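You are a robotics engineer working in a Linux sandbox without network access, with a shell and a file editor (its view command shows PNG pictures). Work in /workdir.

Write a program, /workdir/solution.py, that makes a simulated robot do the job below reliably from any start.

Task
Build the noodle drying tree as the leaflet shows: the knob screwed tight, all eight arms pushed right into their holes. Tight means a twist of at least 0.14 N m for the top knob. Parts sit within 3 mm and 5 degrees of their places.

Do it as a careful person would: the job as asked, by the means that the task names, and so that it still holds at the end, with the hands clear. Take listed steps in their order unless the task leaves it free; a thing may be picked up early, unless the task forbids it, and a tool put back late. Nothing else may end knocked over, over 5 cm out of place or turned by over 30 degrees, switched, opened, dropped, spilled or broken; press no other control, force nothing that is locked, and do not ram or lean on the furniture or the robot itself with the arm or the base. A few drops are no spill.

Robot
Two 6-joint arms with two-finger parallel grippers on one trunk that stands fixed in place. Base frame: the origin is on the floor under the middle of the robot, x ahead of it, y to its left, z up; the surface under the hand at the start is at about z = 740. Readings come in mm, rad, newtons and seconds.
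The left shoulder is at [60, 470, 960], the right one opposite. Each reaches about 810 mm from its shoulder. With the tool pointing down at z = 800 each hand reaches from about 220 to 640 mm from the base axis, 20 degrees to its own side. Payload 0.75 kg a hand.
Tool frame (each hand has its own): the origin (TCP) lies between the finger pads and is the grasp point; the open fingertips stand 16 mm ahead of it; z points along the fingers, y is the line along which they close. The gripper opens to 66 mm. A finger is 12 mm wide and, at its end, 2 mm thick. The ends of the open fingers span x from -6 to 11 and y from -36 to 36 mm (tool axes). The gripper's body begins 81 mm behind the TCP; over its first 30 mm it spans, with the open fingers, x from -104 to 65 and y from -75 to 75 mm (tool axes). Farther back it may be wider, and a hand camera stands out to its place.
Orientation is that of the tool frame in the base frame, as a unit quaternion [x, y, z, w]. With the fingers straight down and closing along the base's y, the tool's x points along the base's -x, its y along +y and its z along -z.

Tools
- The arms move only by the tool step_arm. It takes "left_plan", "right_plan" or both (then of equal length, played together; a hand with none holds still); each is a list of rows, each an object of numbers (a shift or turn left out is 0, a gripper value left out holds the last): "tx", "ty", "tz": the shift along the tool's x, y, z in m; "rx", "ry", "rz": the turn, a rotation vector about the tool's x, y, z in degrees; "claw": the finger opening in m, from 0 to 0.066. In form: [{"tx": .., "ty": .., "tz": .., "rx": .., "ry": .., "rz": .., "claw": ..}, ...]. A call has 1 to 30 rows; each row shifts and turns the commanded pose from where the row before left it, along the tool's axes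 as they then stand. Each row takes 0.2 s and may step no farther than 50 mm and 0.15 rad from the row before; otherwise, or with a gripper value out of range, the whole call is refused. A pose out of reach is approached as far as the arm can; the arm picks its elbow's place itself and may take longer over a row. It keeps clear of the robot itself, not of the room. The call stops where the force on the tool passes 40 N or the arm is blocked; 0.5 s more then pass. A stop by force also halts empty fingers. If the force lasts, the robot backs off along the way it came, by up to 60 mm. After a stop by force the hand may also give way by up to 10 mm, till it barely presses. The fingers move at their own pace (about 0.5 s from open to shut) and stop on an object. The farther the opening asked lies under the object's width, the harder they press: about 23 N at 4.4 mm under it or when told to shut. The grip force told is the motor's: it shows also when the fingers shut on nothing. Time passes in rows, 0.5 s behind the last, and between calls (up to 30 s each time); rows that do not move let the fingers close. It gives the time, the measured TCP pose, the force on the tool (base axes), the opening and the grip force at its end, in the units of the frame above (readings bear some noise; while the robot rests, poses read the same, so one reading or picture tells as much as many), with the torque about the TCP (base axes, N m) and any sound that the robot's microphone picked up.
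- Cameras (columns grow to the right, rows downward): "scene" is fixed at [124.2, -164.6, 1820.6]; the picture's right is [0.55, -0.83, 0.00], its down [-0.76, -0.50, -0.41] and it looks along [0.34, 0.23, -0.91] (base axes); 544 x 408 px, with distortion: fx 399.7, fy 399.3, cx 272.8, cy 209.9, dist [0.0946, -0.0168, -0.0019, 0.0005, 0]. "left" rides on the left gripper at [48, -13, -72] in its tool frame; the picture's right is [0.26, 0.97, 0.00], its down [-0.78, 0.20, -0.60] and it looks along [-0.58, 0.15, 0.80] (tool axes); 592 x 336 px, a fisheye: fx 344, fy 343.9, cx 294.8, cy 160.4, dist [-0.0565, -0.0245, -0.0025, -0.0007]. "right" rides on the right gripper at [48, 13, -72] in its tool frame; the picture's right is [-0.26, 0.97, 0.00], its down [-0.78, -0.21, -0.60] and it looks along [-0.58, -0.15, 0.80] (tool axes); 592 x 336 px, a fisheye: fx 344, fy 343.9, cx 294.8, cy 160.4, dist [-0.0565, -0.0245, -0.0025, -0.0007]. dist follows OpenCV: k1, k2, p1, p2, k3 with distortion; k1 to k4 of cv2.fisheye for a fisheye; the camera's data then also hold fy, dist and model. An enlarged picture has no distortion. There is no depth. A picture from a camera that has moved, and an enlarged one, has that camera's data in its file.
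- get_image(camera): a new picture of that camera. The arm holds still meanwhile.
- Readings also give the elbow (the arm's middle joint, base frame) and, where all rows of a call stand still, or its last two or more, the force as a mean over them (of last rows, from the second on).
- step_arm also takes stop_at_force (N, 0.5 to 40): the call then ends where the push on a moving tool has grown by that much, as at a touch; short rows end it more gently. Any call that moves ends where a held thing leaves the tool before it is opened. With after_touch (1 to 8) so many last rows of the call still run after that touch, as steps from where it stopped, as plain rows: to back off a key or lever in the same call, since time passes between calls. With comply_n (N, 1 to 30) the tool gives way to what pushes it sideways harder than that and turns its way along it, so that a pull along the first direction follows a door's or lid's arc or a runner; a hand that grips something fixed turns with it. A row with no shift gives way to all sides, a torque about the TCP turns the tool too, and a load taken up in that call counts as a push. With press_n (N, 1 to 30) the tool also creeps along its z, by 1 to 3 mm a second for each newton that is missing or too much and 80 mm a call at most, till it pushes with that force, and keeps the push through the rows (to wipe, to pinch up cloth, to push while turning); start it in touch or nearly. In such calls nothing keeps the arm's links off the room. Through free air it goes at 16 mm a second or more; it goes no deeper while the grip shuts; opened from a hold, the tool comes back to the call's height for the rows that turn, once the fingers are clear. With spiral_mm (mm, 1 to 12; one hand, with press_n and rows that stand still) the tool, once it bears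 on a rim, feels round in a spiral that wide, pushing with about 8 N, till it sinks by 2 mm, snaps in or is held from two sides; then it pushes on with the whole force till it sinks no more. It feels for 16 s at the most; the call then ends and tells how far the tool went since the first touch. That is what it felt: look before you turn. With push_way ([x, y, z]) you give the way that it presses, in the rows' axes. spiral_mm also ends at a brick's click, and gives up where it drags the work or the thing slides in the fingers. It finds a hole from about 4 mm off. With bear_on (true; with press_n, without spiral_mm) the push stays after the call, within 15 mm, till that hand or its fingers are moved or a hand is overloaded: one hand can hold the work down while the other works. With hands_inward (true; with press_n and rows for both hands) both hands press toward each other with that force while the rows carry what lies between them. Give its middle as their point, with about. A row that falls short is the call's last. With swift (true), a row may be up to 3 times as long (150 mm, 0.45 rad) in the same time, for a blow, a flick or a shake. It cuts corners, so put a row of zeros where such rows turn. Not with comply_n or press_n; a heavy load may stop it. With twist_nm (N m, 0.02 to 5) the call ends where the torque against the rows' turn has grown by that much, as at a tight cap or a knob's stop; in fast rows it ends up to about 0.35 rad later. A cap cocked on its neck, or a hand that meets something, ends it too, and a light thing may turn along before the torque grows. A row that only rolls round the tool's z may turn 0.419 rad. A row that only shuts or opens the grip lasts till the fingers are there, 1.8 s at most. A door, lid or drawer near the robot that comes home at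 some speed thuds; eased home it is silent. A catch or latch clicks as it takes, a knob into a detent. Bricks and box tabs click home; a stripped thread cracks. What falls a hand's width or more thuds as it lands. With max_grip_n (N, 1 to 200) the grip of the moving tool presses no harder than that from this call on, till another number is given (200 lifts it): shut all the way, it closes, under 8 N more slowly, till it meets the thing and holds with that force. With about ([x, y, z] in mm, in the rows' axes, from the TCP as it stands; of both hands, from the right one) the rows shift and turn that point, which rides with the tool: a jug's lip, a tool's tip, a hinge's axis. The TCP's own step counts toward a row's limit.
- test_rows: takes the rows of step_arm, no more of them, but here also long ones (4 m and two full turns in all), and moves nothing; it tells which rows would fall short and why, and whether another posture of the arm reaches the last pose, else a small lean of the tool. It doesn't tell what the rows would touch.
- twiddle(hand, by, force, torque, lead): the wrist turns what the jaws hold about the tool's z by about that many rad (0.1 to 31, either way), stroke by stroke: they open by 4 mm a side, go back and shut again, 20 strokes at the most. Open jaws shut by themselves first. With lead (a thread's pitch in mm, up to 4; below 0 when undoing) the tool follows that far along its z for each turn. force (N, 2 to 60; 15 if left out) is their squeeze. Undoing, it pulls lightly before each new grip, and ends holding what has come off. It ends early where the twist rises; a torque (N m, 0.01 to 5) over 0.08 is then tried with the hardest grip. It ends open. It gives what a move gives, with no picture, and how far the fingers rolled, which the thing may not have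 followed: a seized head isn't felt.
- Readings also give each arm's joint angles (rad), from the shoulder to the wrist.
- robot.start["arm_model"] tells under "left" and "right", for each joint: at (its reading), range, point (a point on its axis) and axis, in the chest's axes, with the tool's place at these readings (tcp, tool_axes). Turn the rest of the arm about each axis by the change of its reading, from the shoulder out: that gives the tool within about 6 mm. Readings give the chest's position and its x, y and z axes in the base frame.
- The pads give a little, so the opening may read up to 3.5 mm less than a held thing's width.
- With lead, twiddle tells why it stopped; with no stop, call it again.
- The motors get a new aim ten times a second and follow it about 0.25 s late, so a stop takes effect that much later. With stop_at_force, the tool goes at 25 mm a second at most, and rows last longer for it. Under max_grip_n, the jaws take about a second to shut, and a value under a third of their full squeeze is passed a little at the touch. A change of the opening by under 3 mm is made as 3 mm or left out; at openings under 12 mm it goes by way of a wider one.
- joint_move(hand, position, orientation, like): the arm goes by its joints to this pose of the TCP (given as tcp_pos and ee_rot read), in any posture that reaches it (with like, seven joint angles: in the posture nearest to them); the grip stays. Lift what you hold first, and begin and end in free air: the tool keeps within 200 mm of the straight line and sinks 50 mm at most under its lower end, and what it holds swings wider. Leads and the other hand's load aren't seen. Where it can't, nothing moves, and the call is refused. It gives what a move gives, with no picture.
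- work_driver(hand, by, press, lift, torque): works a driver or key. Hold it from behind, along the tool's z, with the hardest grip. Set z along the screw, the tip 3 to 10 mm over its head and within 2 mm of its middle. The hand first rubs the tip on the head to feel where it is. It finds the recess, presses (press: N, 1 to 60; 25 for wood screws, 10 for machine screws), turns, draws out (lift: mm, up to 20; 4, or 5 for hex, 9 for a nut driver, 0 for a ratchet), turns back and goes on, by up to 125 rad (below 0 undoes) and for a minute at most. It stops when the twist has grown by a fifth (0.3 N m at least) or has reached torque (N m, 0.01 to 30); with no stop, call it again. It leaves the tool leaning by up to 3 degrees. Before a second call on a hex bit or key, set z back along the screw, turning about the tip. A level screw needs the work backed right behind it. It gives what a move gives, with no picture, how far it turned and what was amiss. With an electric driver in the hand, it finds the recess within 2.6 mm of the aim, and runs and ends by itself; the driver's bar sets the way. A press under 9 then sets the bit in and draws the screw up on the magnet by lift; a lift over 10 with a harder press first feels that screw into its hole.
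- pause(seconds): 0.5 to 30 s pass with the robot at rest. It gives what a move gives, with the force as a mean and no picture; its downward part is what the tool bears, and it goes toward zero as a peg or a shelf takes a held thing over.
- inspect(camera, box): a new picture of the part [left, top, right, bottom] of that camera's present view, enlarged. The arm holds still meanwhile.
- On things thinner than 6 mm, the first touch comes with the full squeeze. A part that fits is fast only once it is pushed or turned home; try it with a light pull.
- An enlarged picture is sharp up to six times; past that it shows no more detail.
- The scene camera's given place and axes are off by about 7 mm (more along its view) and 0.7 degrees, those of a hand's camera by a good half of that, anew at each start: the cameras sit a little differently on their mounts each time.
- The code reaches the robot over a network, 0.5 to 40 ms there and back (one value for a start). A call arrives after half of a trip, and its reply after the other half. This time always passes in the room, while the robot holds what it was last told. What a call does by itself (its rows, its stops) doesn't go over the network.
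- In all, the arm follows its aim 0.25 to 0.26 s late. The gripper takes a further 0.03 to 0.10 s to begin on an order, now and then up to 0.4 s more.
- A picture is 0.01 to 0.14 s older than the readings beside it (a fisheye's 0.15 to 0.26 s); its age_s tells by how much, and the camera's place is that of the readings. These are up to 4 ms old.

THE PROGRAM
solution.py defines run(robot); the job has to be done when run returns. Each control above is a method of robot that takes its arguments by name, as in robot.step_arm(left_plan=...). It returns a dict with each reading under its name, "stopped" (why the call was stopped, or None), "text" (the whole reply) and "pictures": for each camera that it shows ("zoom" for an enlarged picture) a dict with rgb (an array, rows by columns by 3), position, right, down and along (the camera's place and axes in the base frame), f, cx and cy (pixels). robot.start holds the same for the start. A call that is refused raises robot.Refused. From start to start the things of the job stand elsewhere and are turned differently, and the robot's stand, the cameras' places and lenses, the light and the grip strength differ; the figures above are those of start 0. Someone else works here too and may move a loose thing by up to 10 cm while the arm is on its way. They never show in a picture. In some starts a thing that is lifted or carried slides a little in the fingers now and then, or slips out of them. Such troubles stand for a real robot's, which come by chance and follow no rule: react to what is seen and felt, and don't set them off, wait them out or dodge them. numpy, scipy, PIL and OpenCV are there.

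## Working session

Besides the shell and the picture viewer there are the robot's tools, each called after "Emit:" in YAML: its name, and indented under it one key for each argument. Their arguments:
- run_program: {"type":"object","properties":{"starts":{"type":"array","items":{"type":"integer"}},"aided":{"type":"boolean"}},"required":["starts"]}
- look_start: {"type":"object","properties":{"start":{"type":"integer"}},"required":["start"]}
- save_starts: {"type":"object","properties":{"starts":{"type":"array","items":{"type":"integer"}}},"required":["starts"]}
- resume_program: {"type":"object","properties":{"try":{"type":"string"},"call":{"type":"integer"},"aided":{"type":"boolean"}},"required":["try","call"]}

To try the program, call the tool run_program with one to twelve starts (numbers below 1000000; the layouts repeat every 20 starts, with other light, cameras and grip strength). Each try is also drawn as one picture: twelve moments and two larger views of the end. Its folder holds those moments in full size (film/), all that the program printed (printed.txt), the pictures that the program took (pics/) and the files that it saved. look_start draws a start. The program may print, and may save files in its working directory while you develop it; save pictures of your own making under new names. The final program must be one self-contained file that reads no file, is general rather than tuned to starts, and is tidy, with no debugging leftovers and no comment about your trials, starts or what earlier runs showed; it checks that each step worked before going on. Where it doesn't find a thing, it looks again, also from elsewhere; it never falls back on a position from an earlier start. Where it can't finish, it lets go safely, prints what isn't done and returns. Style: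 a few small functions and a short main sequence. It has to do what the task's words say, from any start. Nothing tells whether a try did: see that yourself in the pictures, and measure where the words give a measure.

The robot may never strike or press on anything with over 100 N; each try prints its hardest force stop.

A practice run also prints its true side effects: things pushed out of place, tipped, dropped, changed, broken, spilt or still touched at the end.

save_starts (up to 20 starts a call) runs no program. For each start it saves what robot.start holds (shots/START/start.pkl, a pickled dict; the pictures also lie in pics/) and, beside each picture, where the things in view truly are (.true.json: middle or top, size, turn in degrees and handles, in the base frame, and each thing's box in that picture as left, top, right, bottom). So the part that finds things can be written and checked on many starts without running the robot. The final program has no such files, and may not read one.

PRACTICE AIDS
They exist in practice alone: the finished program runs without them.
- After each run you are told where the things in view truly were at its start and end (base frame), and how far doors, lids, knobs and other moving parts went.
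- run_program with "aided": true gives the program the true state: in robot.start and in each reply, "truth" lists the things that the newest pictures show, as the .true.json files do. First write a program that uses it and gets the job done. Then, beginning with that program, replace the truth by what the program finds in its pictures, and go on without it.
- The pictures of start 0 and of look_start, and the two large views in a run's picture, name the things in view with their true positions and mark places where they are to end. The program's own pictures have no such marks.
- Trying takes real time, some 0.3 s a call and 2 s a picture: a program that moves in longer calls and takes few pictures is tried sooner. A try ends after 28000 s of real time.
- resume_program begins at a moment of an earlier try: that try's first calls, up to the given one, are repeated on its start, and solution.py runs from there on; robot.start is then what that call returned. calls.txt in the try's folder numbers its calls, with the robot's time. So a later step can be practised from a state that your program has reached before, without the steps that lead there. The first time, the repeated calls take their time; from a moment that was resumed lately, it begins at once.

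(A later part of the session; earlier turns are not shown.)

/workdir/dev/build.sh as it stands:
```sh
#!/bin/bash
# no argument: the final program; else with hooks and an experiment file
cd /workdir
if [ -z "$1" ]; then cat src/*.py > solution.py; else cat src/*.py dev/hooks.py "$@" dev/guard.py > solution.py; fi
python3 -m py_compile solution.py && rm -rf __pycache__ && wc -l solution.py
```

```bash
cd /workdir && cat src/70_build.py; cat dev/z1.py dev/hooks.py dev/guard.py
```

```text
# ---------------------------------------------------------------- seating a part

# For each part of the stack: the heights on the post of its middle and of where it enters, and its pitch.
STACK = {'long sleeve': (-40.5, 98.5, 15), 'dark hub': (21.5, 98.5, 90), 'short sleeve': (53.5, 98.5, 15),
         'red hub': (85.5, 98.5, 90), 'washer': (103.0, 114.5, 15), 'knob': (121.5, 114.5, 15)}
STUD_TOP, HOLE_DEPTH, THREAD_PITCH, STROKE, TIGHT, KNOB_GRIP = 114.5, 18.0, 1.0, 2.6, 0.25, 8.0
# How far each part can shift and turn on what carries it, from the base outward.
PLAY = {'post': spread(0, [0, 0, 2]), 'long sleeve': spread([0.7, 0.7, 0], 0), 'dark hub': spread(0, [0, 0, 1]),
        'short sleeve': spread([0.7, 0.7, 0], 0), 'red hub': spread(0, [0, 0, 1]), 'washer': spread([0.3, 0.3, 0], 0),
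        'knob': spread(0, 0), 'dowel': spread(0, 0)}


def post_seat(shop):
    return Seat('post', shop['base'], pose([0, 0, half_length('post') - 8]), 24, 32, 90)


def stack_seat(shop, kind):
    middle, entry, pitch = STACK[kind]
    foot = middle - half_length(kind)
    return Seat(kind, shop['post'], pose([0, 0, middle]), entry - foot, STUD_TOP + 6 - foot, pitch)


def dowel_seats(shop, hub):
    """A hub's four seats, the far ones first."""
    holes = [hole_pose(FIRST_HOLE[hub] + k * np.pi / 2) for k in range(4)]
    seats = [Seat('dowel', shop[hub], backed(hole, HOLE_DEPTH - half_length('dowel')), HOLE_DEPTH, HOLE_DEPTH + 18, 15) for hole in holes]
    return sorted(seats, key=lambda seat: -seat.T[0, 3])


def measure(shop, views, part, play, sway, shaky=()):
    """Fit a part and the tree to the views. Their spreads, play and sway, are widened if nothing fits."""
    base, stood = shop['base'], {thing: thing.place for thing in shop.things}
    riders = {thing: PLAY[kind] for kind in PLAY for thing in shop.all(kind) if thing.rides_on(base)}
    for scale in (1, 3):
        found = shop.refine(views, {base: sway * scale, **riders, part: play * scale}, shaky, 6 * scale)
        if found.pop(part) > 0.3 and max(found.values()) > 0.3:
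            return
        for thing, place in stood.items():
            thing.place = place
    raise Trouble(f'the {part.kind} or the tree is not seen where it should be')


def outlook(part):
    """A part's leading end, and the points to have in view while it goes in."""
    end = part.at - half_length(part.kind) * part.axis
    return end, np.vstack([around(end, 50), part.corners[norm(part.corners - end) < 160]])


def sight(shop, arm, part):
    """Measure a held part against the tree, with the other hand's camera from two sides. Returns its last view."""
    observer, (end, points), views = shop.partner(arm), outlook(part), []
    arm.relax()
    for azimuth, dip, distance in ((25, 50, 240), (-25, 15, 240)) if part.kind == 'dowel' else ((45, 20, 200), (-25, 20, 200)):
        shop.watch(observer, end, azimuth, dip, distance, [part, *shop.all('post'), shop['base']], views)
        views.append(shop.look(observer, points))
    measure(shop, views + [shop.look(arm)], part, spread(3, 0 if part.kind == 'knob' else 3), spread([3, 3, 2], [0, 0, 1]), views)
    return views[-1]


def height_seen(shop, part, seat, view):
    """A held part's height over its seat. The tree yields to a dowel, so that takes a look from where the view was taken."""
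    if part.kind == 'dowel':
        again = shop.look(view.arm, outlook(part)[1])
        again.T = view.T @ inv(view.told) @ again.told
        measure(shop, [again], part, spread(1, 1), spread([2, 2, 0.5], 0))
    return seat.height(part)


def wiggle(arm, part, seat, height):
    """Push on toward that height in small circles."""
    T = seat.tool(part, height)
    path = [arm.solve(pose(seat.T[:3, :3] @ yawed(a) @ [1.5, 0, 0]) @ T, arm.q) for a in np.arange(13)]
    arm.follow([q for q in path if q is not None] + [arm.solve(T, arm.q)])


def enter(shop, arm, part, seat, view):
    """Start a held part into its seat. The knob catches on the stud by a light push."""
    seat.close_in(part, seat.hover, 2)
    arm.glide(seat.tool(part, seat.entry + 6), 3)
    seat.close_in(part, seat.entry + 3.5, 8)
    seat.close_in(part, seat.entry - 3.5, 1)
    if part.kind != 'knob':
        arm.glide(seat.tool(part, seat.entry - 9), 1.5)
        if height_seen(shop, part, seat, view) > seat.entry - 5:
            wiggle(arm, part, seat, seat.entry - 10)
            if height_seen(shop, part, seat, view) > seat.entry - 5:
                arm.glide(seat.tool(part, seat.hover), 4)
                raise Trouble(f'the {part.kind} did not go in')
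    part.entered = True


def push_in(shop, arm, dowel, seat, view):
    """Push a dowel on, harder each time, till it is seen to be at the bottom of its hole."""
    for beyond in 2.5, 6, 12:
        arm.glide(seat.tool(dowel, -beyond), 2)
        if height_seen(shop, dowel, seat, view) < 1:
            break


def lower(arm, part, seat):
    for height in [*np.arange(seat.height(part) - 30, 8, -30), -2.5]:
        arm.glide(seat.tool(part, height), 5)


def regrip(shop, arm, knob):
    """Roll back with open fingers and take the knob again where it is seen: the post is loose, and leans."""
    knob.ride_on(None)
    arm.set_gap(WIDTHS['knob'] + 16)
    arm.roll(STROKE)
    if not confirm(shop, [shop.look(arm)], knob, 0.25, 8):
        raise Trouble('the knob is not seen between the fingers')
    arm.settle(pose(knob.at + KNOB_GRIP * UP, arm.T[:3, :3]))
    arm.relax()
    arm.set_gap(0)
    knob.ride_on(arm)
    if not holds(arm, knob):
        raise Trouble('the knob is no longer between the fingers')


def tighten(arm, knob):
    """Turn on in small steps. Returns whether the twist got high enough."""
    for _ in range(12):
        if arm.roll(arm.command[5] - 0.04) or not holds(arm, knob):
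            break
        if abs(arm.call('pause', seconds=0.5)[f'{arm.side}_moment'][2]) > TIGHT:
            return True
    return False


def screw_down(shop, arm, knob):
    """Turn the knob stroke by stroke till it resists, then tighten it."""
    for _ in range(14):
        arm.relax()
        start = arm.q[5]
        resists = arm.roll(-STROKE, 0.25, twist_nm=0.08)
        knob.T = lifted(knob.T, -THREAD_PITCH * (start - arm.q[5]) / (2 * np.pi))
        if resists and holds(arm, knob) and tighten(arm, knob):
            arm.roll(arm.command[5] + 0.05, 0.03)
            return
        regrip(shop, arm, knob)
    knob.entered = False
    raise Trouble('the knob does not get tight')


def seat_part(shop, arm, part, seat):
    """Put a held part in its seat and let go, or else pass it on. A knob held aslant is only started on the stud."""
    if not seat.engages(part) and not carry(shop, arm, part, seat):
        return hand_over(shop, arm, part, seat) if part.kind == 'dowel' else put_down(shop, arm, part, stopovers(shop, arm, seat))
    seat.take_spin_of(part)
    view = sight(shop, arm, part)
    if not part.entered or seat.height(part) > seat.entry + 1:
        enter(shop, arm, part, seat, view)
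    if part.kind == 'dowel':
        push_in(shop, arm, part, seat, view)
    shop.park(view.arm)
    if part.kind == 'knob' and part.axis @ arm.T[:3, 2] < -0.95:
        screw_down(shop, arm, part)
        seat.fastened = True
    elif part.kind not in ('knob', 'dowel'):
        lower(arm, part, seat)
    part.ride_on(seat.anchor)
    let_go(arm, part)


def is_seated(shop, part, seat):
    """Look at a part that has been let go in its seat."""
    arm, base, upright = shop.nearest_first(part.at)[0], shop['base'], part.kind != 'dowel'
    part.ride_on(seat.anchor)
    part.T = seat.above(max(seat.height(part), 0))
    base.T = lifted(base.T, TABLE + half_length('base') - base.at[2])
    shop.park(shop.partner(arm))
    shop.watch(arm, part.at, 0, 20 if upright else 70, 200 + 1.2 * half_length(part.kind), [part, seat.anchor, *shop.all('post')])
    view = shop.look(arm, np.vstack([part.corners, around(outlook(part)[0], 60)]))
    try:
        play = spread([0.4, 0.4, 3], [0, 0, 2]) if upright else spread([3, 3, 0.3], [0, 0, 1])
        measure(shop, [view], part, play, spread([2, 2, 0], [0, 0, 1]), [view])
    except Trouble:
        shop.lose(part)
        raise
    seated = seat.fastened and seat.height(part) < 2.0
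    part.T = seat.above(0 if seated else seat.height(part))
    part.ride_on(seat.anchor if seated else None)
    return seated


def mount(shop, seat):
    """Take the next step toward having a part in the seat. Returns whether it is there."""
    part = next((t for t in shop.all(seat.kind) if isinstance(t.carrier, Arm) or seat.engages(t)), None)
    if part is None:
        fetch(shop, find(shop, seat.kind), seat)
    elif isinstance(part.carrier, Arm):
        seat_part(shop, part.carrier, part, seat)
    elif is_seated(shop, part, seat):
        return True
    else:
        fetch(shop, part, seat)
    return False


# ---------------------------------------------------------------- the job

def work_spot(shop):
    """Where the base should stand for a hand to reach down on the knob, and the parts that are in its way there."""
    base, boards = shop['base'], [thing for thing in shop.things if 'board' in thing.kind]
    parts = [thing for thing in shop.things if thing.kind in STACK]
    shifts = np.array([(0, 0, 0)] + [(x, y, 0) for x in range(-280, 100, 10) for y in range(-280, 281, 10)])
    rim = apply(base.T, frame(150, 150, 0).outline(UP, 15)[0])
    left, right = (level_span(base.at + shifts, arm.shoulder) for arm in (shop.left, shop.right))
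    reach, near = np.minimum(left, right + 10), base.at[0] + shifts[:, 0]
    overhang = (shop.table_edge + 8 - rim[:, 0].min() - shifts[:, 0]).clip(0)
    cost = reach.clip(490) + 3 * (reach - 525).clip(0) + 0.3 * np.maximum(left, right) + 2 * (left - 630).clip(0) + 1.5 * overhang
    cost += 3 * (max(335, shop.table_edge + 75) - near).clip(0) + 30 - shop.room_at(rim + shifts[:, None], parts, 99).min(1).clip(0, 30)
    free, best = shop.room_at(rim + shifts[:, None], boards, 45).min(1), (cost[0] - 20, shifts[0], [])
    for k in np.argsort(cost):
        way = rim + np.linspace(0, shifts[k], 15)[:, None]
        if cost[k] < best[0] and free[k] > 8 and shop.room_at(way, boards, 45).min() > min(free[0] - 1, 8):
            blocking = [part for part in parts if part.shape.distance(apply(inv(part.T), way[1:].reshape(-1, 3) * [1, 1, 0] + part.at * UP)) < 6]
            best = min(best, (cost[k] + 50 * len(blocking), shifts[k], blocking), key=lambda option: option[0])
    return best[1:]


def move_tree(shop):
    """Take the next step toward having the base at the work spot. Returns whether it stands there."""
    locate_base(shop)
    shift, blocking = work_spot(shop)
    if part := shop.load(shop.left) or shop.load(shop.right) or (blocking and locate(shop, blocking[0])):
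        set_aside(shop, part, [Thing('base', pose(share * shift) @ shop['base'].T) for share in (0.5, 1)])
    elif shift.any() and not blocking:
        drag(shop, shift)
    return not shift.any()


def drag(shop, shift):
    """Drag the base by the post. The arm gives under the load, so a second pull makes up for what is missing."""
    base, post, level = shop['base'], shop['post'], np.array([1, 1, 0, 0, 0, 0])
    place, seat = post.place, Seat('post', None, pose(shift) @ post.T, 0, 0, 360)
    try:
        arm = pick(shop, post, ((arm, seat, DRAGGING_GRIPS) for arm in shop.nearest_first(seat.T[:3, 3])), lift=0)
    finally:
        post.carrier, post.place = base, place
    start, goal = arm.T, pose(shift) @ arm.T
    try:
        arm.glide(goal, 6)
        arm.glide(nudged(goal, gap_to(arm.T, goal) * level), 3)
    finally:
        base.T = nudged(base.T, gap_to(start, arm.T) * level)
        let_go(arm, post)


def recover(shop, seat=None):
    """After trouble: note what has left a hand, and see whether the base has moved."""
    for arm in shop.left, shop.right:
        part = shop.load(arm)
        if part and not holds(arm, part):
            if seat and seat.engages(part) and seat.height(part) < seat.entry:
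                part.ride_on(seat.anchor)
                part.T = part.T if part.kind in ('knob', 'dowel') else seat.above(0)
            else:
                shop.lose(part)
            let_go(arm, part)
    if shop.all('base'):
        locate_base(shop)


def persist(shop, step, *seat, tries=16):
    """Repeat a step till it reports that it is done."""
    for _ in range(tries):
        try:
            if step(shop, *seat):
                return
        except Trouble as trouble:
            print(f'Trying again: {trouble}.')
            with suppress(Trouble):
                recover(shop, *seat)
    raise Hopeless('it did not work out in many tries')


def build(shop):
    """Build the tree in the leaflet's order, naming each step as it is done."""
    persist(shop, survey, tries=3)
    persist(shop, mount, post_seat(shop))
    yield 'post'
    persist(shop, move_tree)
    for kind in STACK:
        persist(shop, mount, stack_seat(shop, kind))
        yield kind
    seats = [seat for hub in FIRST_HOLE for seat in dowel_seats(shop, hub)]
    for seat in seats:
        persist(shop, mount, seat)
        yield 'arm'
    for seat in seats:
        persist(shop, mount, seat)
    yield 'last check of the arms'


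def clear_hands(shop):
    for arm in shop.left, shop.right:
        with suppress(Trouble):
            if part := shop.load(arm):
                set_aside(shop, part)
        with suppress(Trouble):
            shop.park(arm)


def run(robot):
    shop, to_do = Workshop(robot), ['post', *STACK, *['arm'] * 8, 'last check of the arms']
    try:
        for step in build(shop):
            to_do.remove(step)
    except Hopeless as reason:
        print(f'Stopped: {reason}. Not done: {", ".join(to_do)}.')
    clear_hands(shop)

# ======== logging of a whole run
def _now(shop): return f'[{shop.robot.n} t{shop.left.readings["time_s"]:.0f} c{time.process_time():.0f}]'
def _truth(shop, kinds, near=None):
    out = ''
    for t in shop.robot.last_truth or []:
        k = NAMES.get(t['name'], t['name'])
        if k in kinds and (near is None or k != 'dowel' or norm(np.array(t['centre']) - near) < 30):
            out += f" | TRUE {k} {t['centre']} y{t['yaw']} t{t['tilt']} {t['foot_top_z']}"
    return out
def _wrap(name, before=None, after=None):
    f = globals()[name]
    def g(*a, **k):
        if before: before(*a, **k)
        r = f(*a, **k)
        if after: after(r, *a, **k)
        return r
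    globals()[name] = g
_wrap('take', lambda shop, arm, part, grip, op: print(_now(shop), f'take {part.kind} {arm.side} lean {np.degrees(np.arccos(-grip[2,2])):.0f} h {grip[2,3]:.0f} open {op:.0f} at {part.at}'),
      lambda r, shop, arm, part, grip, op: print(f'     gap {arm.gap} miss {gs(gap_to(part.place, inv(grip)))}'))
_wrap('locate', None, lambda r, shop, part: print(_now(shop), 'locate', part.kind, ps(r.T) if r else None, _truth(shop, [part.kind], part.at)))
_wrap('locate_base', None, lambda r, shop: print(_now(shop), 'base', ps(shop['base'].T), _truth(shop, ['base'])))
_wrap('work_spot', None, lambda r, shop: print('     spot', r[0], [t.kind for t in r[1]]))
_wrap('sweep', lambda shop, c: print(_now(shop), 'sweep', c))
_wrap('put_down', lambda shop, arm, part, seats: print(_now(shop), 'put down', part.kind))
_wrap('screw_down', None, lambda r, shop, arm, knob: print('     screwed', arm.reading('moment'), arm.T[:3, 3]))
_wrap('height_seen', None, lambda r, shop, part, seat, view: print(_now(shop), f'  height {r:.1f} off {(inv(seat.T) @ part.T)[:2, 3]} F {part.carrier.reading("ft_force")}', _truth(shop, [part.kind], part.at)))
_wrap('is_seated', None, lambda r, shop, part, seat: print(_now(shop), 'seated', part.kind, r, (inv(seat.T) @ part.T)[:3, 3], _truth(shop, [part.kind, 'post'], part.at)))
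_wrap('recover', lambda shop, *a: print('     at', '>'.join(f.name for f in traceback.extract_tb(sys.exc_info()[2])[1:] if f.name != 'g')))
import sys
_refine = Workshop.refine
def refine(shop, views, loose, shaky=(), reach=6.0):
    before = {t: t.T for t in loose}
    r = _refine(shop, views, loose, shaky, reach)
    caller = [f.name for f in traceback.extract_stack() if f.name not in ('g', 'refine', 'agreement')]
    if caller[-1] == 'measure' or caller[-2] in ('take', 'locate', 'locate_base', 'regrip'):
        ts = list(loose); ts = [ts[0]] + ts[1:][-1:]
        print('       fit', caller[-2], ' | '.join(f'{t.kind} {r[t]:.2f} d {gs(gap_to(before[t], t.T))}' for t in ts))
        dbg(shop, views, list(loose), '_' + caller[-2])
    return r
Workshop.refine = refine
_persist = persist
RESUME = None
def persist(shop, step, *seat, **k):
    shop.step_no = getattr(shop, 'step_no', 0) + 1
    if shop.step_no <= getattr(shop, 'skip', 0): return
    def counted(shop, *seat):
        shop.sub_no = getattr(shop, 'sub_no', 0) + 1
        shop.step_no -= 1; shop.n_calls = shop.robot.n; dump(shop, f'cp_c{shop.robot.n}.pkl'); shop.step_no += 1
        return step(shop, *seat)
    _persist(shop, counted, *seat, **k)
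    if step is survey: print('survey', [(t.kind, t.at.round().tolist()) for t in shop.things if t.kind != 'dowel'], 'edge', shop.table_edge)
    checkpoint(shop, shop.step_no)
    if shop.step_no >= STOP_AFTER: raise Hopeless('enough')
STOP_AFTER = 99
_Workshop_init = Workshop.__init__
def _init(self, robot):
    if RESUME:
        old = resume(robot, *RESUME); self.__dict__ = old.__dict__; self.skip, self.step_no = old.step_no, 0
    else: _Workshop_init(self, Counted(robot))
    SHOP[:] = [self]
Workshop.__init__ = _init
_spot = spot
def spot(shop, views, kind, poses, least):
    if traceback.extract_stack()[-2].name == 'locate':
        poses = list(poses); dump((shop, views, kind, poses), f'loc_{shop.robot.n}.pkl')
    return _spot(shop, views, kind, poses, least)
_follow = Arm.follow
def follow(arm, path, learn=0.0):
    q0 = arm.q
    try: _follow(arm, path, learn)
    finally:
        names = [f.name for f in traceback.extract_stack() if f.name not in ('g', 'follow')]
        g = gap_to(arm.forward(path[-1]), arm.T)
        with open('leads.pkl', 'ab') as f: pickle.dump(dict(n=arm.robot.n, side=arm.side, names=names[-3:], q0=q0 - arm.offset, path=np.array(path) - arm.offset, command=arm.command, q=arm.q - arm.offset, learn=learn, load=SHOP[0].load(arm) is not None), f)
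        with open('moves.txt', 'a') as f:
            print(arm.robot.n, arm.side[0], '>'.join(names[-3:]), f'len {norm(gap_to(arm.forward(q0), arm.forward(path[-1]))[:3]):.1f} miss {g[:3].round(1)} {norm(g[3:]) / DEG:.1f} dq {((arm.q - path[-1]) / DEG).round(2)} F {arm.reading("ft_force")} gap {arm.gap}', file=f)
Arm.follow = follow
_set_gap = Arm.set_gap
def set_gap(arm, gap):
    T = arm.T; _set_gap(arm, gap)
    with open('moves.txt', 'a') as f: print(arm.robot.n, arm.side[0], f'set_gap {gap:.0f} -> {arm.gap} moved {gap_to(T, arm.T)[:3].round(1)} F {arm.reading("ft_force")}', file=f)
Arm.set_gap = set_gap
_roll = Arm.roll
def roll(arm, to, step=0.4, **o):
    T = arm.T; r = _roll(arm, to, step, **o)
    with open('moves.txt', 'a') as f: print(arm.robot.n, arm.side[0], f'roll {to:.2f} -> {arm.q[5]:.2f} {r} moved {gap_to(T, arm.T)[:3].round(1)} F {arm.reading("ft_force")} M {arm.reading("moment")}', file=f)
    return r
Arm.roll = roll

# ======== development hooks (never part of the final program)
import pickle, time, os, traceback
np.set_printoptions(precision=2, suppress=True, linewidth=170)
NAMES = {'weighted tree base': 'base', 'square post': 'post', 'thick washer': 'washer', 'top knob': 'knob', 'dowel arm': 'dowel'}
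class Counted:
    def __init__(self, robot, n=0):
        self._r, self.n, self.start, self.Refused, self.last_truth = robot, n, robot.start, robot.Refused, robot.start.get('truth')
    def __getattr__(self, name):
        f = getattr(self._r, name)
        def g(**kw):
            self.n += 1
            r = f(**kw)
            if r.get('truth'): self.last_truth = r['truth']
            return r
        return g
SHOP = []
View.__getstate__ = lambda v: {k: x for k, x in v.__dict__.items() if k not in ('lab', 'clear')}
class _P(pickle.Pickler):
    def persistent_id(self, o):
        if isinstance(o, Counted): return 'robot'
        if isinstance(o, type) and o.__name__ in globals() and globals()[o.__name__] is o and o.__name__ in ('Workshop','Arm','Thing','View','Lens','Shape','Solid','Job','Seat'): return 'cls:' + o.__name__
        for k, v in SHAPES.items():
            if o is v: return 'shape:' + k
        if o is FOREARM_SHAPE: return 'g:FOREARM_SHAPE'
        for k in (1,-1):
            if o is FINGERS[k]: return 'e:FINGERS[%d]'%k
        for k in PALM:
            if o is PALM[k]: return 'e:PALM[%r]'%k
class _U(pickle.Unpickler):
    def persistent_load(self, pid):
        if pid == 'robot': return self.robot
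        a, b = pid.split(':')
        return SHAPES[b] if a == 'shape' else eval(b) if a=='e' else globals()[b]
def dump(obj, name):
    with open(name, 'wb') as f: _P(f).dump(obj)
def load(name, robot=None):
    with open(name, 'rb') as f:
        u = _U(f); u.robot = robot; return u.load()
def checkpoint(shop, name):
    shop.n_calls = shop.robot.n
    dump(shop, f'cp_{name}.pkl'); print(f'CHECKPOINT {name} at call {shop.robot.n} t={shop.left.readings["time_s"]:.0f} cpu={time.process_time():.0f}')
def resume(robot, run, name):
    robot = Counted(robot); shop = load(f'/workdir/runs/{run}/cp_{name}.pkl', robot); robot.n = shop.n_calls; SHOP[:] = [shop]
    return shop
def true_things(truth):
    out = []
    for t in truth:
        n = NAMES.get(t['name'], t['name']); a = np.radians(t['yaw']); c = np.array(t['centre'], float)
        if n not in SHAPES: continue
        if n == 'dowel': c[2] = 762.5; out.append(Thing(n, pose(c, yawed(a) @ turn([0, np.pi / 2, 0]))))
        elif n == 'post':
            out.append(Thing(n, pose(c, yawed(a + np.pi / 2) @ turn([0, np.pi / 2, 0]))))
            out.append(Thing('parts board', pose(c + yawed(a + np.pi / 2) @ [-3, -115, -21], yawed(a + np.pi / 2))))
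        else:
            if n == 'washer': c[2] = t['foot_top_z'][0] + 4.5
            out.append(Thing(n, pose(c, yawed(a))))
    D = np.array([t.at for t in out if t.kind == 'dowel'])
    if len(D) > 1:
        d = D[D[:, 1].argmax()] - D[D[:, 1].argmin()]
        out.append(Thing('dowel board', pose([*D.mean(0)[:2], 744], yawed(bearing(d) - np.pi / 2))))
    return out
def show_truth(shop, *kinds, look=True):
    T = shop.robot.get_image(camera='scene').get('truth', []) if look else shop.robot.last_truth or []
    for t in T:
        if NAMES.get(t['name'], t['name']) in kinds: print('   TRUTH', t['name'], t['centre'], 'yaw', t['yaw'], 'tilt', t['tilt'], t['foot_top_z'])
def draw(view, things, scale=1, color=(0, 255, 0)):
    im = cv2.resize(view.picture['rgb'][:, :, ::-1].copy(), None, fx=scale, fy=scale, interpolation=cv2.INTER_CUBIC)
    items = [(t.shape, inv(view.T) @ t.T) if isinstance(t, Thing) else t for t in things]
    for s, M in items:
        for u in (view.outline(s, M, [i for i in items if i[0] is not s or i[1] is not M], 6.0 / scale)[1] + 0.5) * scale - 0.5:
            cv2.circle(im, tuple((u * 16).round().astype(int)), 10, color, -1, cv2.LINE_AA, 4)
    return im
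def dbg(shop, views, things, tag=''):
    os.makedirs('dbg', exist_ok=True)
    for k, v in enumerate(views): cv2.imwrite(f'dbg/{shop.robot.n:04d}_{k}{tag}.jpg', draw(v, things), [1, 90])
def ps(T): return f'{T[:3,3]} z{T[:3,2]} yaw {np.degrees(bearing(T[:3,0])):.1f}'
def gs(g): return f'{g[:3]} {np.degrees(g[3:])}'
_run = run
def run(robot):
    try: _run(robot)
    except Exception:
        if SHOP: checkpoint(SHOP[0], 'crash')
        raise
```

```bash
cd /workdir && mkdir -p bak/src4 && cp src/* bak/src4/ && dev/build.sh dev/z1.py && grep -n "^RESUME\|^STOP_AFTER" solution.py
```

```text
1971 solution.py
1919:RESUME = None
1931:STOP_AFTER = 99
```

Emit:
run_program:
  starts: [7,4]
  aided: true

```text
start 7: the program ran to its end; ended at 1748 s after 971 calls; force stops 0; side effects: hw tree arm1 is still touched; picture: runs/042_start7/film.png
truly, at the start (base frame, mm): weighted tree base middle [572.0, -11.0, 756.0], turned 144.0 degrees; square post middle [487.0, 390.0, 765.0], turned -90.0 degrees; long sleeve middle [367.0, 349.0, 798.0], turned 87.0 degrees; dark hub middle [431.0, 260.0, 760.0], turned 168.0 degrees; short sleeve middle [654.0, 261.0, 760.0], turned 123.0 degrees; red hub middle [383.0, 126.0, 759.0], turned 163.0 degrees; thick washer middle [513.0, 324.0, 752.0], turned -22.0 degrees; dowel arm middle [488.0, -175.0, 762.0], turned 1.0 degrees; dowel arm middle [489.0, -210.0, 762.0], turned 1.0 degrees; dowel arm middle [490.0, -245.0, 762.0], turned 1.0 degrees; dowel arm middle [490.0, -280.0, 762.0], turned 1.0 degrees; dowel arm middle [491.0, -315.0, 762.0], turned 1.0 degrees; dowel arm middle [491.0, -350.0, 762.0], turned 1.0 degrees; dowel arm middle [492.0, -385.0, 762.0], turned 1.0 degrees; dowel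 arm middle [492.0, -420.0, 762.0], turned 1.0 degrees; top knob middle [505.0, 176.0, 762.0], turned 38.0 degrees
truly, at the end (base frame, mm): weighted tree base middle [357.0, -60.0, 756.0], turned 140.0 degrees; square post middle [357.0, -60.0, 863.0], turned -130.0 degrees; long sleeve middle [357.0, -60.0, 822.0], turned -14.0 degrees; dark hub middle [357.0, -59.0, 884.0], turned 141.0 degrees; short sleeve middle [357.0, -60.0, 916.0], turned 174.0 degrees; red hub middle [357.0, -59.0, 948.0], turned -130.0 degrees; thick washer middle [357.0, -59.0, 965.0], turned -11.0 degrees; dowel arm middle [420.0, -114.0, 881.0], turned 138.0 degrees; dowel arm middle [287.0, -671.0, 1030.0], turned -40.0 degrees; dowel arm middle [492.0, -247.0, 762.0], turned 1.0 degrees; dowel arm middle [493.0, -282.0, 762.0], turned 1.0 degrees; dowel arm middle [494.0, -317.0, 762.0], turned 2.0 degrees; dowel arm middle [495.0, -352.0, 762.0], turned 1.0 degrees; dowel arm middle [496.0, -387.0, 762.0], turned 1.0 degrees; dowel arm middle [497.0, -421.0, 762.0], turned 2.0 degrees; top knob middle [357.0, -59.0, 984.0], turned -52.0 degrees
0, -60.0, 756.0] y140.0 t0 [740.0, 772.0]
Trying again: the dowel cannot change hands.
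     at counted>mount>seat_part>hand_over
       fit locate_base base 0.71 d [0.12 0.03 0.11] [-0.56 -0.33  0.04]
[940 t1715 c78] base [365.37 -58.07 754.77] z[-0.  0.  1.] yaw 50.6  | TRUE base [357.0, -60.0, 756.0] y140.0 t0 [740.0, 772.0]
Trying again: the dowel cannot change hands.
     at counted>mount>seat_part>hand_over
       fit locate_base base 0.70 d [-0.07 -0.02  0.04] [-0.53 -0.3  -0.  ]
[944 t1718 c78] base [365.3  -58.09 754.82] z[-0.  0.  1.] yaw 50.6  | TRUE base [357.0, -60.0, 756.0] y140.0 t0 [740.0, 772.0]
Trying again: the dowel cannot change hands.
     at counted>mount>seat_part>hand_over
       fit locate_base base 0.70 d [ 0.01 -0.02  0.06] [-0.53 -0.33  0.01]
[948 t1722 c78] base [365.31 -58.12 754.87] z[-0.  0.  1.] yaw 50.6  | TRUE base [357.0, -60.0, 756.0] y140.0 t0 [740.0, 772.0]
Trying again: the dowel cannot change hands.
     at counted>mount>seat_part>hand_over
       fit locate_base base 0.70 d [ 0.03  0.06 -0.05] [-0.49 -0.31 -0.  ]
[952 t1726 c78] base [365.34 -58.06 754.82] z[-0.  0.  1.] yaw 50.6  | TRUE base [357.0, -60.0, 756.0] y140.0 t0 [740.0, 772.0]
Trying again: the dowel cannot change hands.
     at counted>mount>seat_part>hand_over
       fit locate_base base 0.70 d [0.14 0.04 0.04] [-0.53 -0.31 -0.04]
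[956 t1729 c79] base [365.48 -58.02 754.86] z[-0.  0.  1.] yaw 50.5  | TRUE base [357.0, -60.0, 756.0] y140.0 t0 [740.0, 772.0]
Trying again: the dowel cannot change hands.
     at counted>mount>seat_part>hand_over
       fit locate_base base 0.71 d [-0.01 -0.23  0.09] [-0.56 -0.34  0.01]
[960 t1732 c79] base [365.48 -58.24 754.94] z[-0.  0.  1.] yaw 50.5  | TRUE base [357.0, -60.0, 756.0] y140.0 t0 [740.0, 772.0]
Trying again: the dowel cannot change hands.
     at counted>mount>seat_part>hand_over
       fit locate_base base 0.70 d [ 0.    0.36 -0.04] [-0.5  -0.31  0.02]
[964 t1736 c79] base [365.48 -57.88 754.9 ] z[-0.  0.  1.] yaw 50.6  | TRUE base [357.0, -60.0, 756.0] y140.0 t0 [740.0, 772.0]
Trying again: the dowel cannot change hands.
     at counted>mount>seat_part>hand_over
       fit locate_base base 0.67 d [-0.1  -0.05 -0.24] [-0.41 -0.3   0.05]
[968 t1739 c79] base [365.38 -57.93 754.66] z[-0.  0.  1.] yaw 50.6  | TRUE base [357.0, -60.0, 756.0] y140.0 t0 [740.0, 772.0]
Stopped: it did not work out in many tries. Not done: arm, arm, arm, arm, arm, arm, arm, last check of the arms.
[971 t1748 c79] put down dowel

start 4: the program ran to its end; ended at 1369 s after 775 calls; force stops 0; side effects: none; picture: runs/042_start4/film.png
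truly, at the start (base frame, mm): weighted tree base middle [475.0, 81.0, 756.0], turned -72.0 degrees; square post middle [438.0, 475.0, 765.0], turned -90.0 degrees; long sleeve middle [534.0, 373.0, 798.0], turned 19.0 degrees; dark hub middle [347.0, 398.0, 760.0], turned -56.0 degrees; short sleeve middle [603.0, 213.0, 760.0], turned -155.0 degrees; red hub middle [347.0, 259.0, 760.0], turned -84.0 degrees; thick washer middle [457.0, 528.0, 744.0], turned 23.0 degrees; dowel arm middle [478.0, -88.0, 762.0], turned 1.0 degrees; dowel arm middle [479.0, -123.0, 762.0], turned 1.0 degrees; dowel arm middle [479.0, -158.0, 762.0], turned 1.0 degrees; dowel arm middle [480.0, -193.0, 762.0], turned 1.0 degrees; dowel arm middle [481.0, -228.0, 762.0], turned 1.0 degrees; dowel arm middle [481.0, -263.0, 762.0], turned 1.0 degrees; dowel arm middle [482.0, -298.0, 762.0], turned 1.0 degrees; dowel arm middle [482.0, -333.0, 762.0], turned 1.0 degrees; top knob middle [487.0, 323.0, 762.0], turned -6.0 degrees
truly, at the end (base frame, mm): weighted tree base middle [337.0, 69.0, 756.0], turned -67.0 degrees; long sleeve middle [337.0, 68.0, 822.0], turned -113.0 degrees; dark hub middle [337.0, 68.0, 884.0], turned -159.0 degrees; red hub middle [336.0, 68.0, 948.0], turned -159.0 degrees; thick washer middle [336.0, 68.0, 965.0], turned -135.0 degrees; dowel arm middle [478.0, -88.0, 762.0], turned 1.0 degrees; dowel arm middle [479.0, -123.0, 762.0], turned 1.0 degrees; dowel arm middle [479.0, -158.0, 762.0], turned 1.0 degrees; dowel arm middle [480.0, -193.0, 762.0], turned 1.0 degrees; dowel arm middle [481.0, -228.0, 762.0], turned 1.0 degrees; dowel arm middle [481.0, -263.0, 762.0], turned 1.0 degrees; dowel arm middle [482.0, -298.0, 762.0], turned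 1.0 degrees; dowel arm middle [482.0, -333.0, 762.0], turned 1.0 degrees; top knob middle [336.0, 68.0, 984.0], turned -53.0 degrees; hub board middle [435.0, 360.0, 751.0], turned -90.0 degrees
 c87] base [342.12  72.19 755.48] z[-0.  0.  1.] yaw 22.9  | TRUE base [337.0, 69.0, 756.0] y-67.0 t0 [740.0, 772.0]
Trying again: no good look at the dowel.
     at counted>mount>find>known>locate
       fit locate_base base 0.69 d [ 0.41  0.15 -0.01] [-0.12 -0.41 -0.02]
[745 t1327 c89] base [342.53  72.33 755.47] z[-0.  0.  1.] yaw 22.9  | TRUE base [337.0, 69.0, 756.0] y-67.0 t0 [740.0, 772.0]
Trying again: no good look at the dowel.
     at counted>mount>find>known>locate
       fit locate_base base 0.68 d [-0.04  0.    0.06] [-0.14 -0.44  0.01]
[749 t1332 c91] base [342.49  72.33 755.54] z[-0.  0.  1.] yaw 22.9  | TRUE base [337.0, 69.0, 756.0] y-67.0 t0 [740.0, 772.0]
Trying again: no good look at the dowel.
     at counted>mount>find>known>locate
       fit locate_base base 0.68 d [-0.04 -0.04 -0.  ] [-0.14 -0.41 -0.01]
[753 t1337 c92] base [342.44  72.3  755.53] z[-0.  0.  1.] yaw 22.9  | TRUE base [337.0, 69.0, 756.0] y-67.0 t0 [740.0, 772.0]
Trying again: no good look at the dowel.
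     at counted>mount>find>known>locate
       fit locate_base base 0.69 d [-0.1   0.07  0.02] [-0.13 -0.41  0.02]
[757 t1342 c94] base [342.35  72.37 755.55] z[-0.  0.  1.] yaw 22.9  | TRUE base [337.0, 69.0, 756.0] y-67.0 t0 [740.0, 772.0]
Trying again: no good look at the dowel.
     at counted>mount>find>known>locate
       fit locate_base base 0.68 d [-0.02  0.01  0.  ] [-0.13 -0.41  0.  ]
[761 t1347 c96] base [342.33  72.38 755.55] z[-0.  0.  1.] yaw 23.0  | TRUE base [337.0, 69.0, 756.0] y-67.0 t0 [740.0, 772.0]
Trying again: no good look at the dowel.
     at counted>mount>find>known>locate
       fit locate_base base 0.69 d [ 0.07 -0.01  0.01] [-0.13 -0.42 -0.  ]
[765 t1352 c97] base [342.4   72.37 755.56] z[-0.  0.  1.] yaw 22.9  | TRUE base [337.0, 69.0, 756.0] y-67.0 t0 [740.0, 772.0]
Trying again: no good look at the dowel.
     at counted>mount>find>known>locate
       fit locate_base base 0.69 d [-0.26 -0.14 -0.01] [-0.14 -0.41 -0.02]
[769 t1357 c99] base [342.14  72.23 755.55] z[-0.  0.  1.] yaw 22.9  | TRUE base [337.0, 69.0, 756.0] y-67.0 t0 [740.0, 772.0]
Trying again: no good look at the dowel.
     at counted>mount>find>known>locate
       fit locate_base base 0.68 d [ 0.27  0.09 -0.01] [-0.13 -0.41 -0.  ]
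[773 t1362 c101] base [342.4   72.32 755.55] z[-0.  0.  1.] yaw 22.9  | TRUE base [337.0, 69.0, 756.0] y-67.0 t0 [740.0, 772.0]
Stopped: it did not work out in many tries. Not done: arm, arm, arm, arm, arm, arm, arm, arm, last check of the arms.
```

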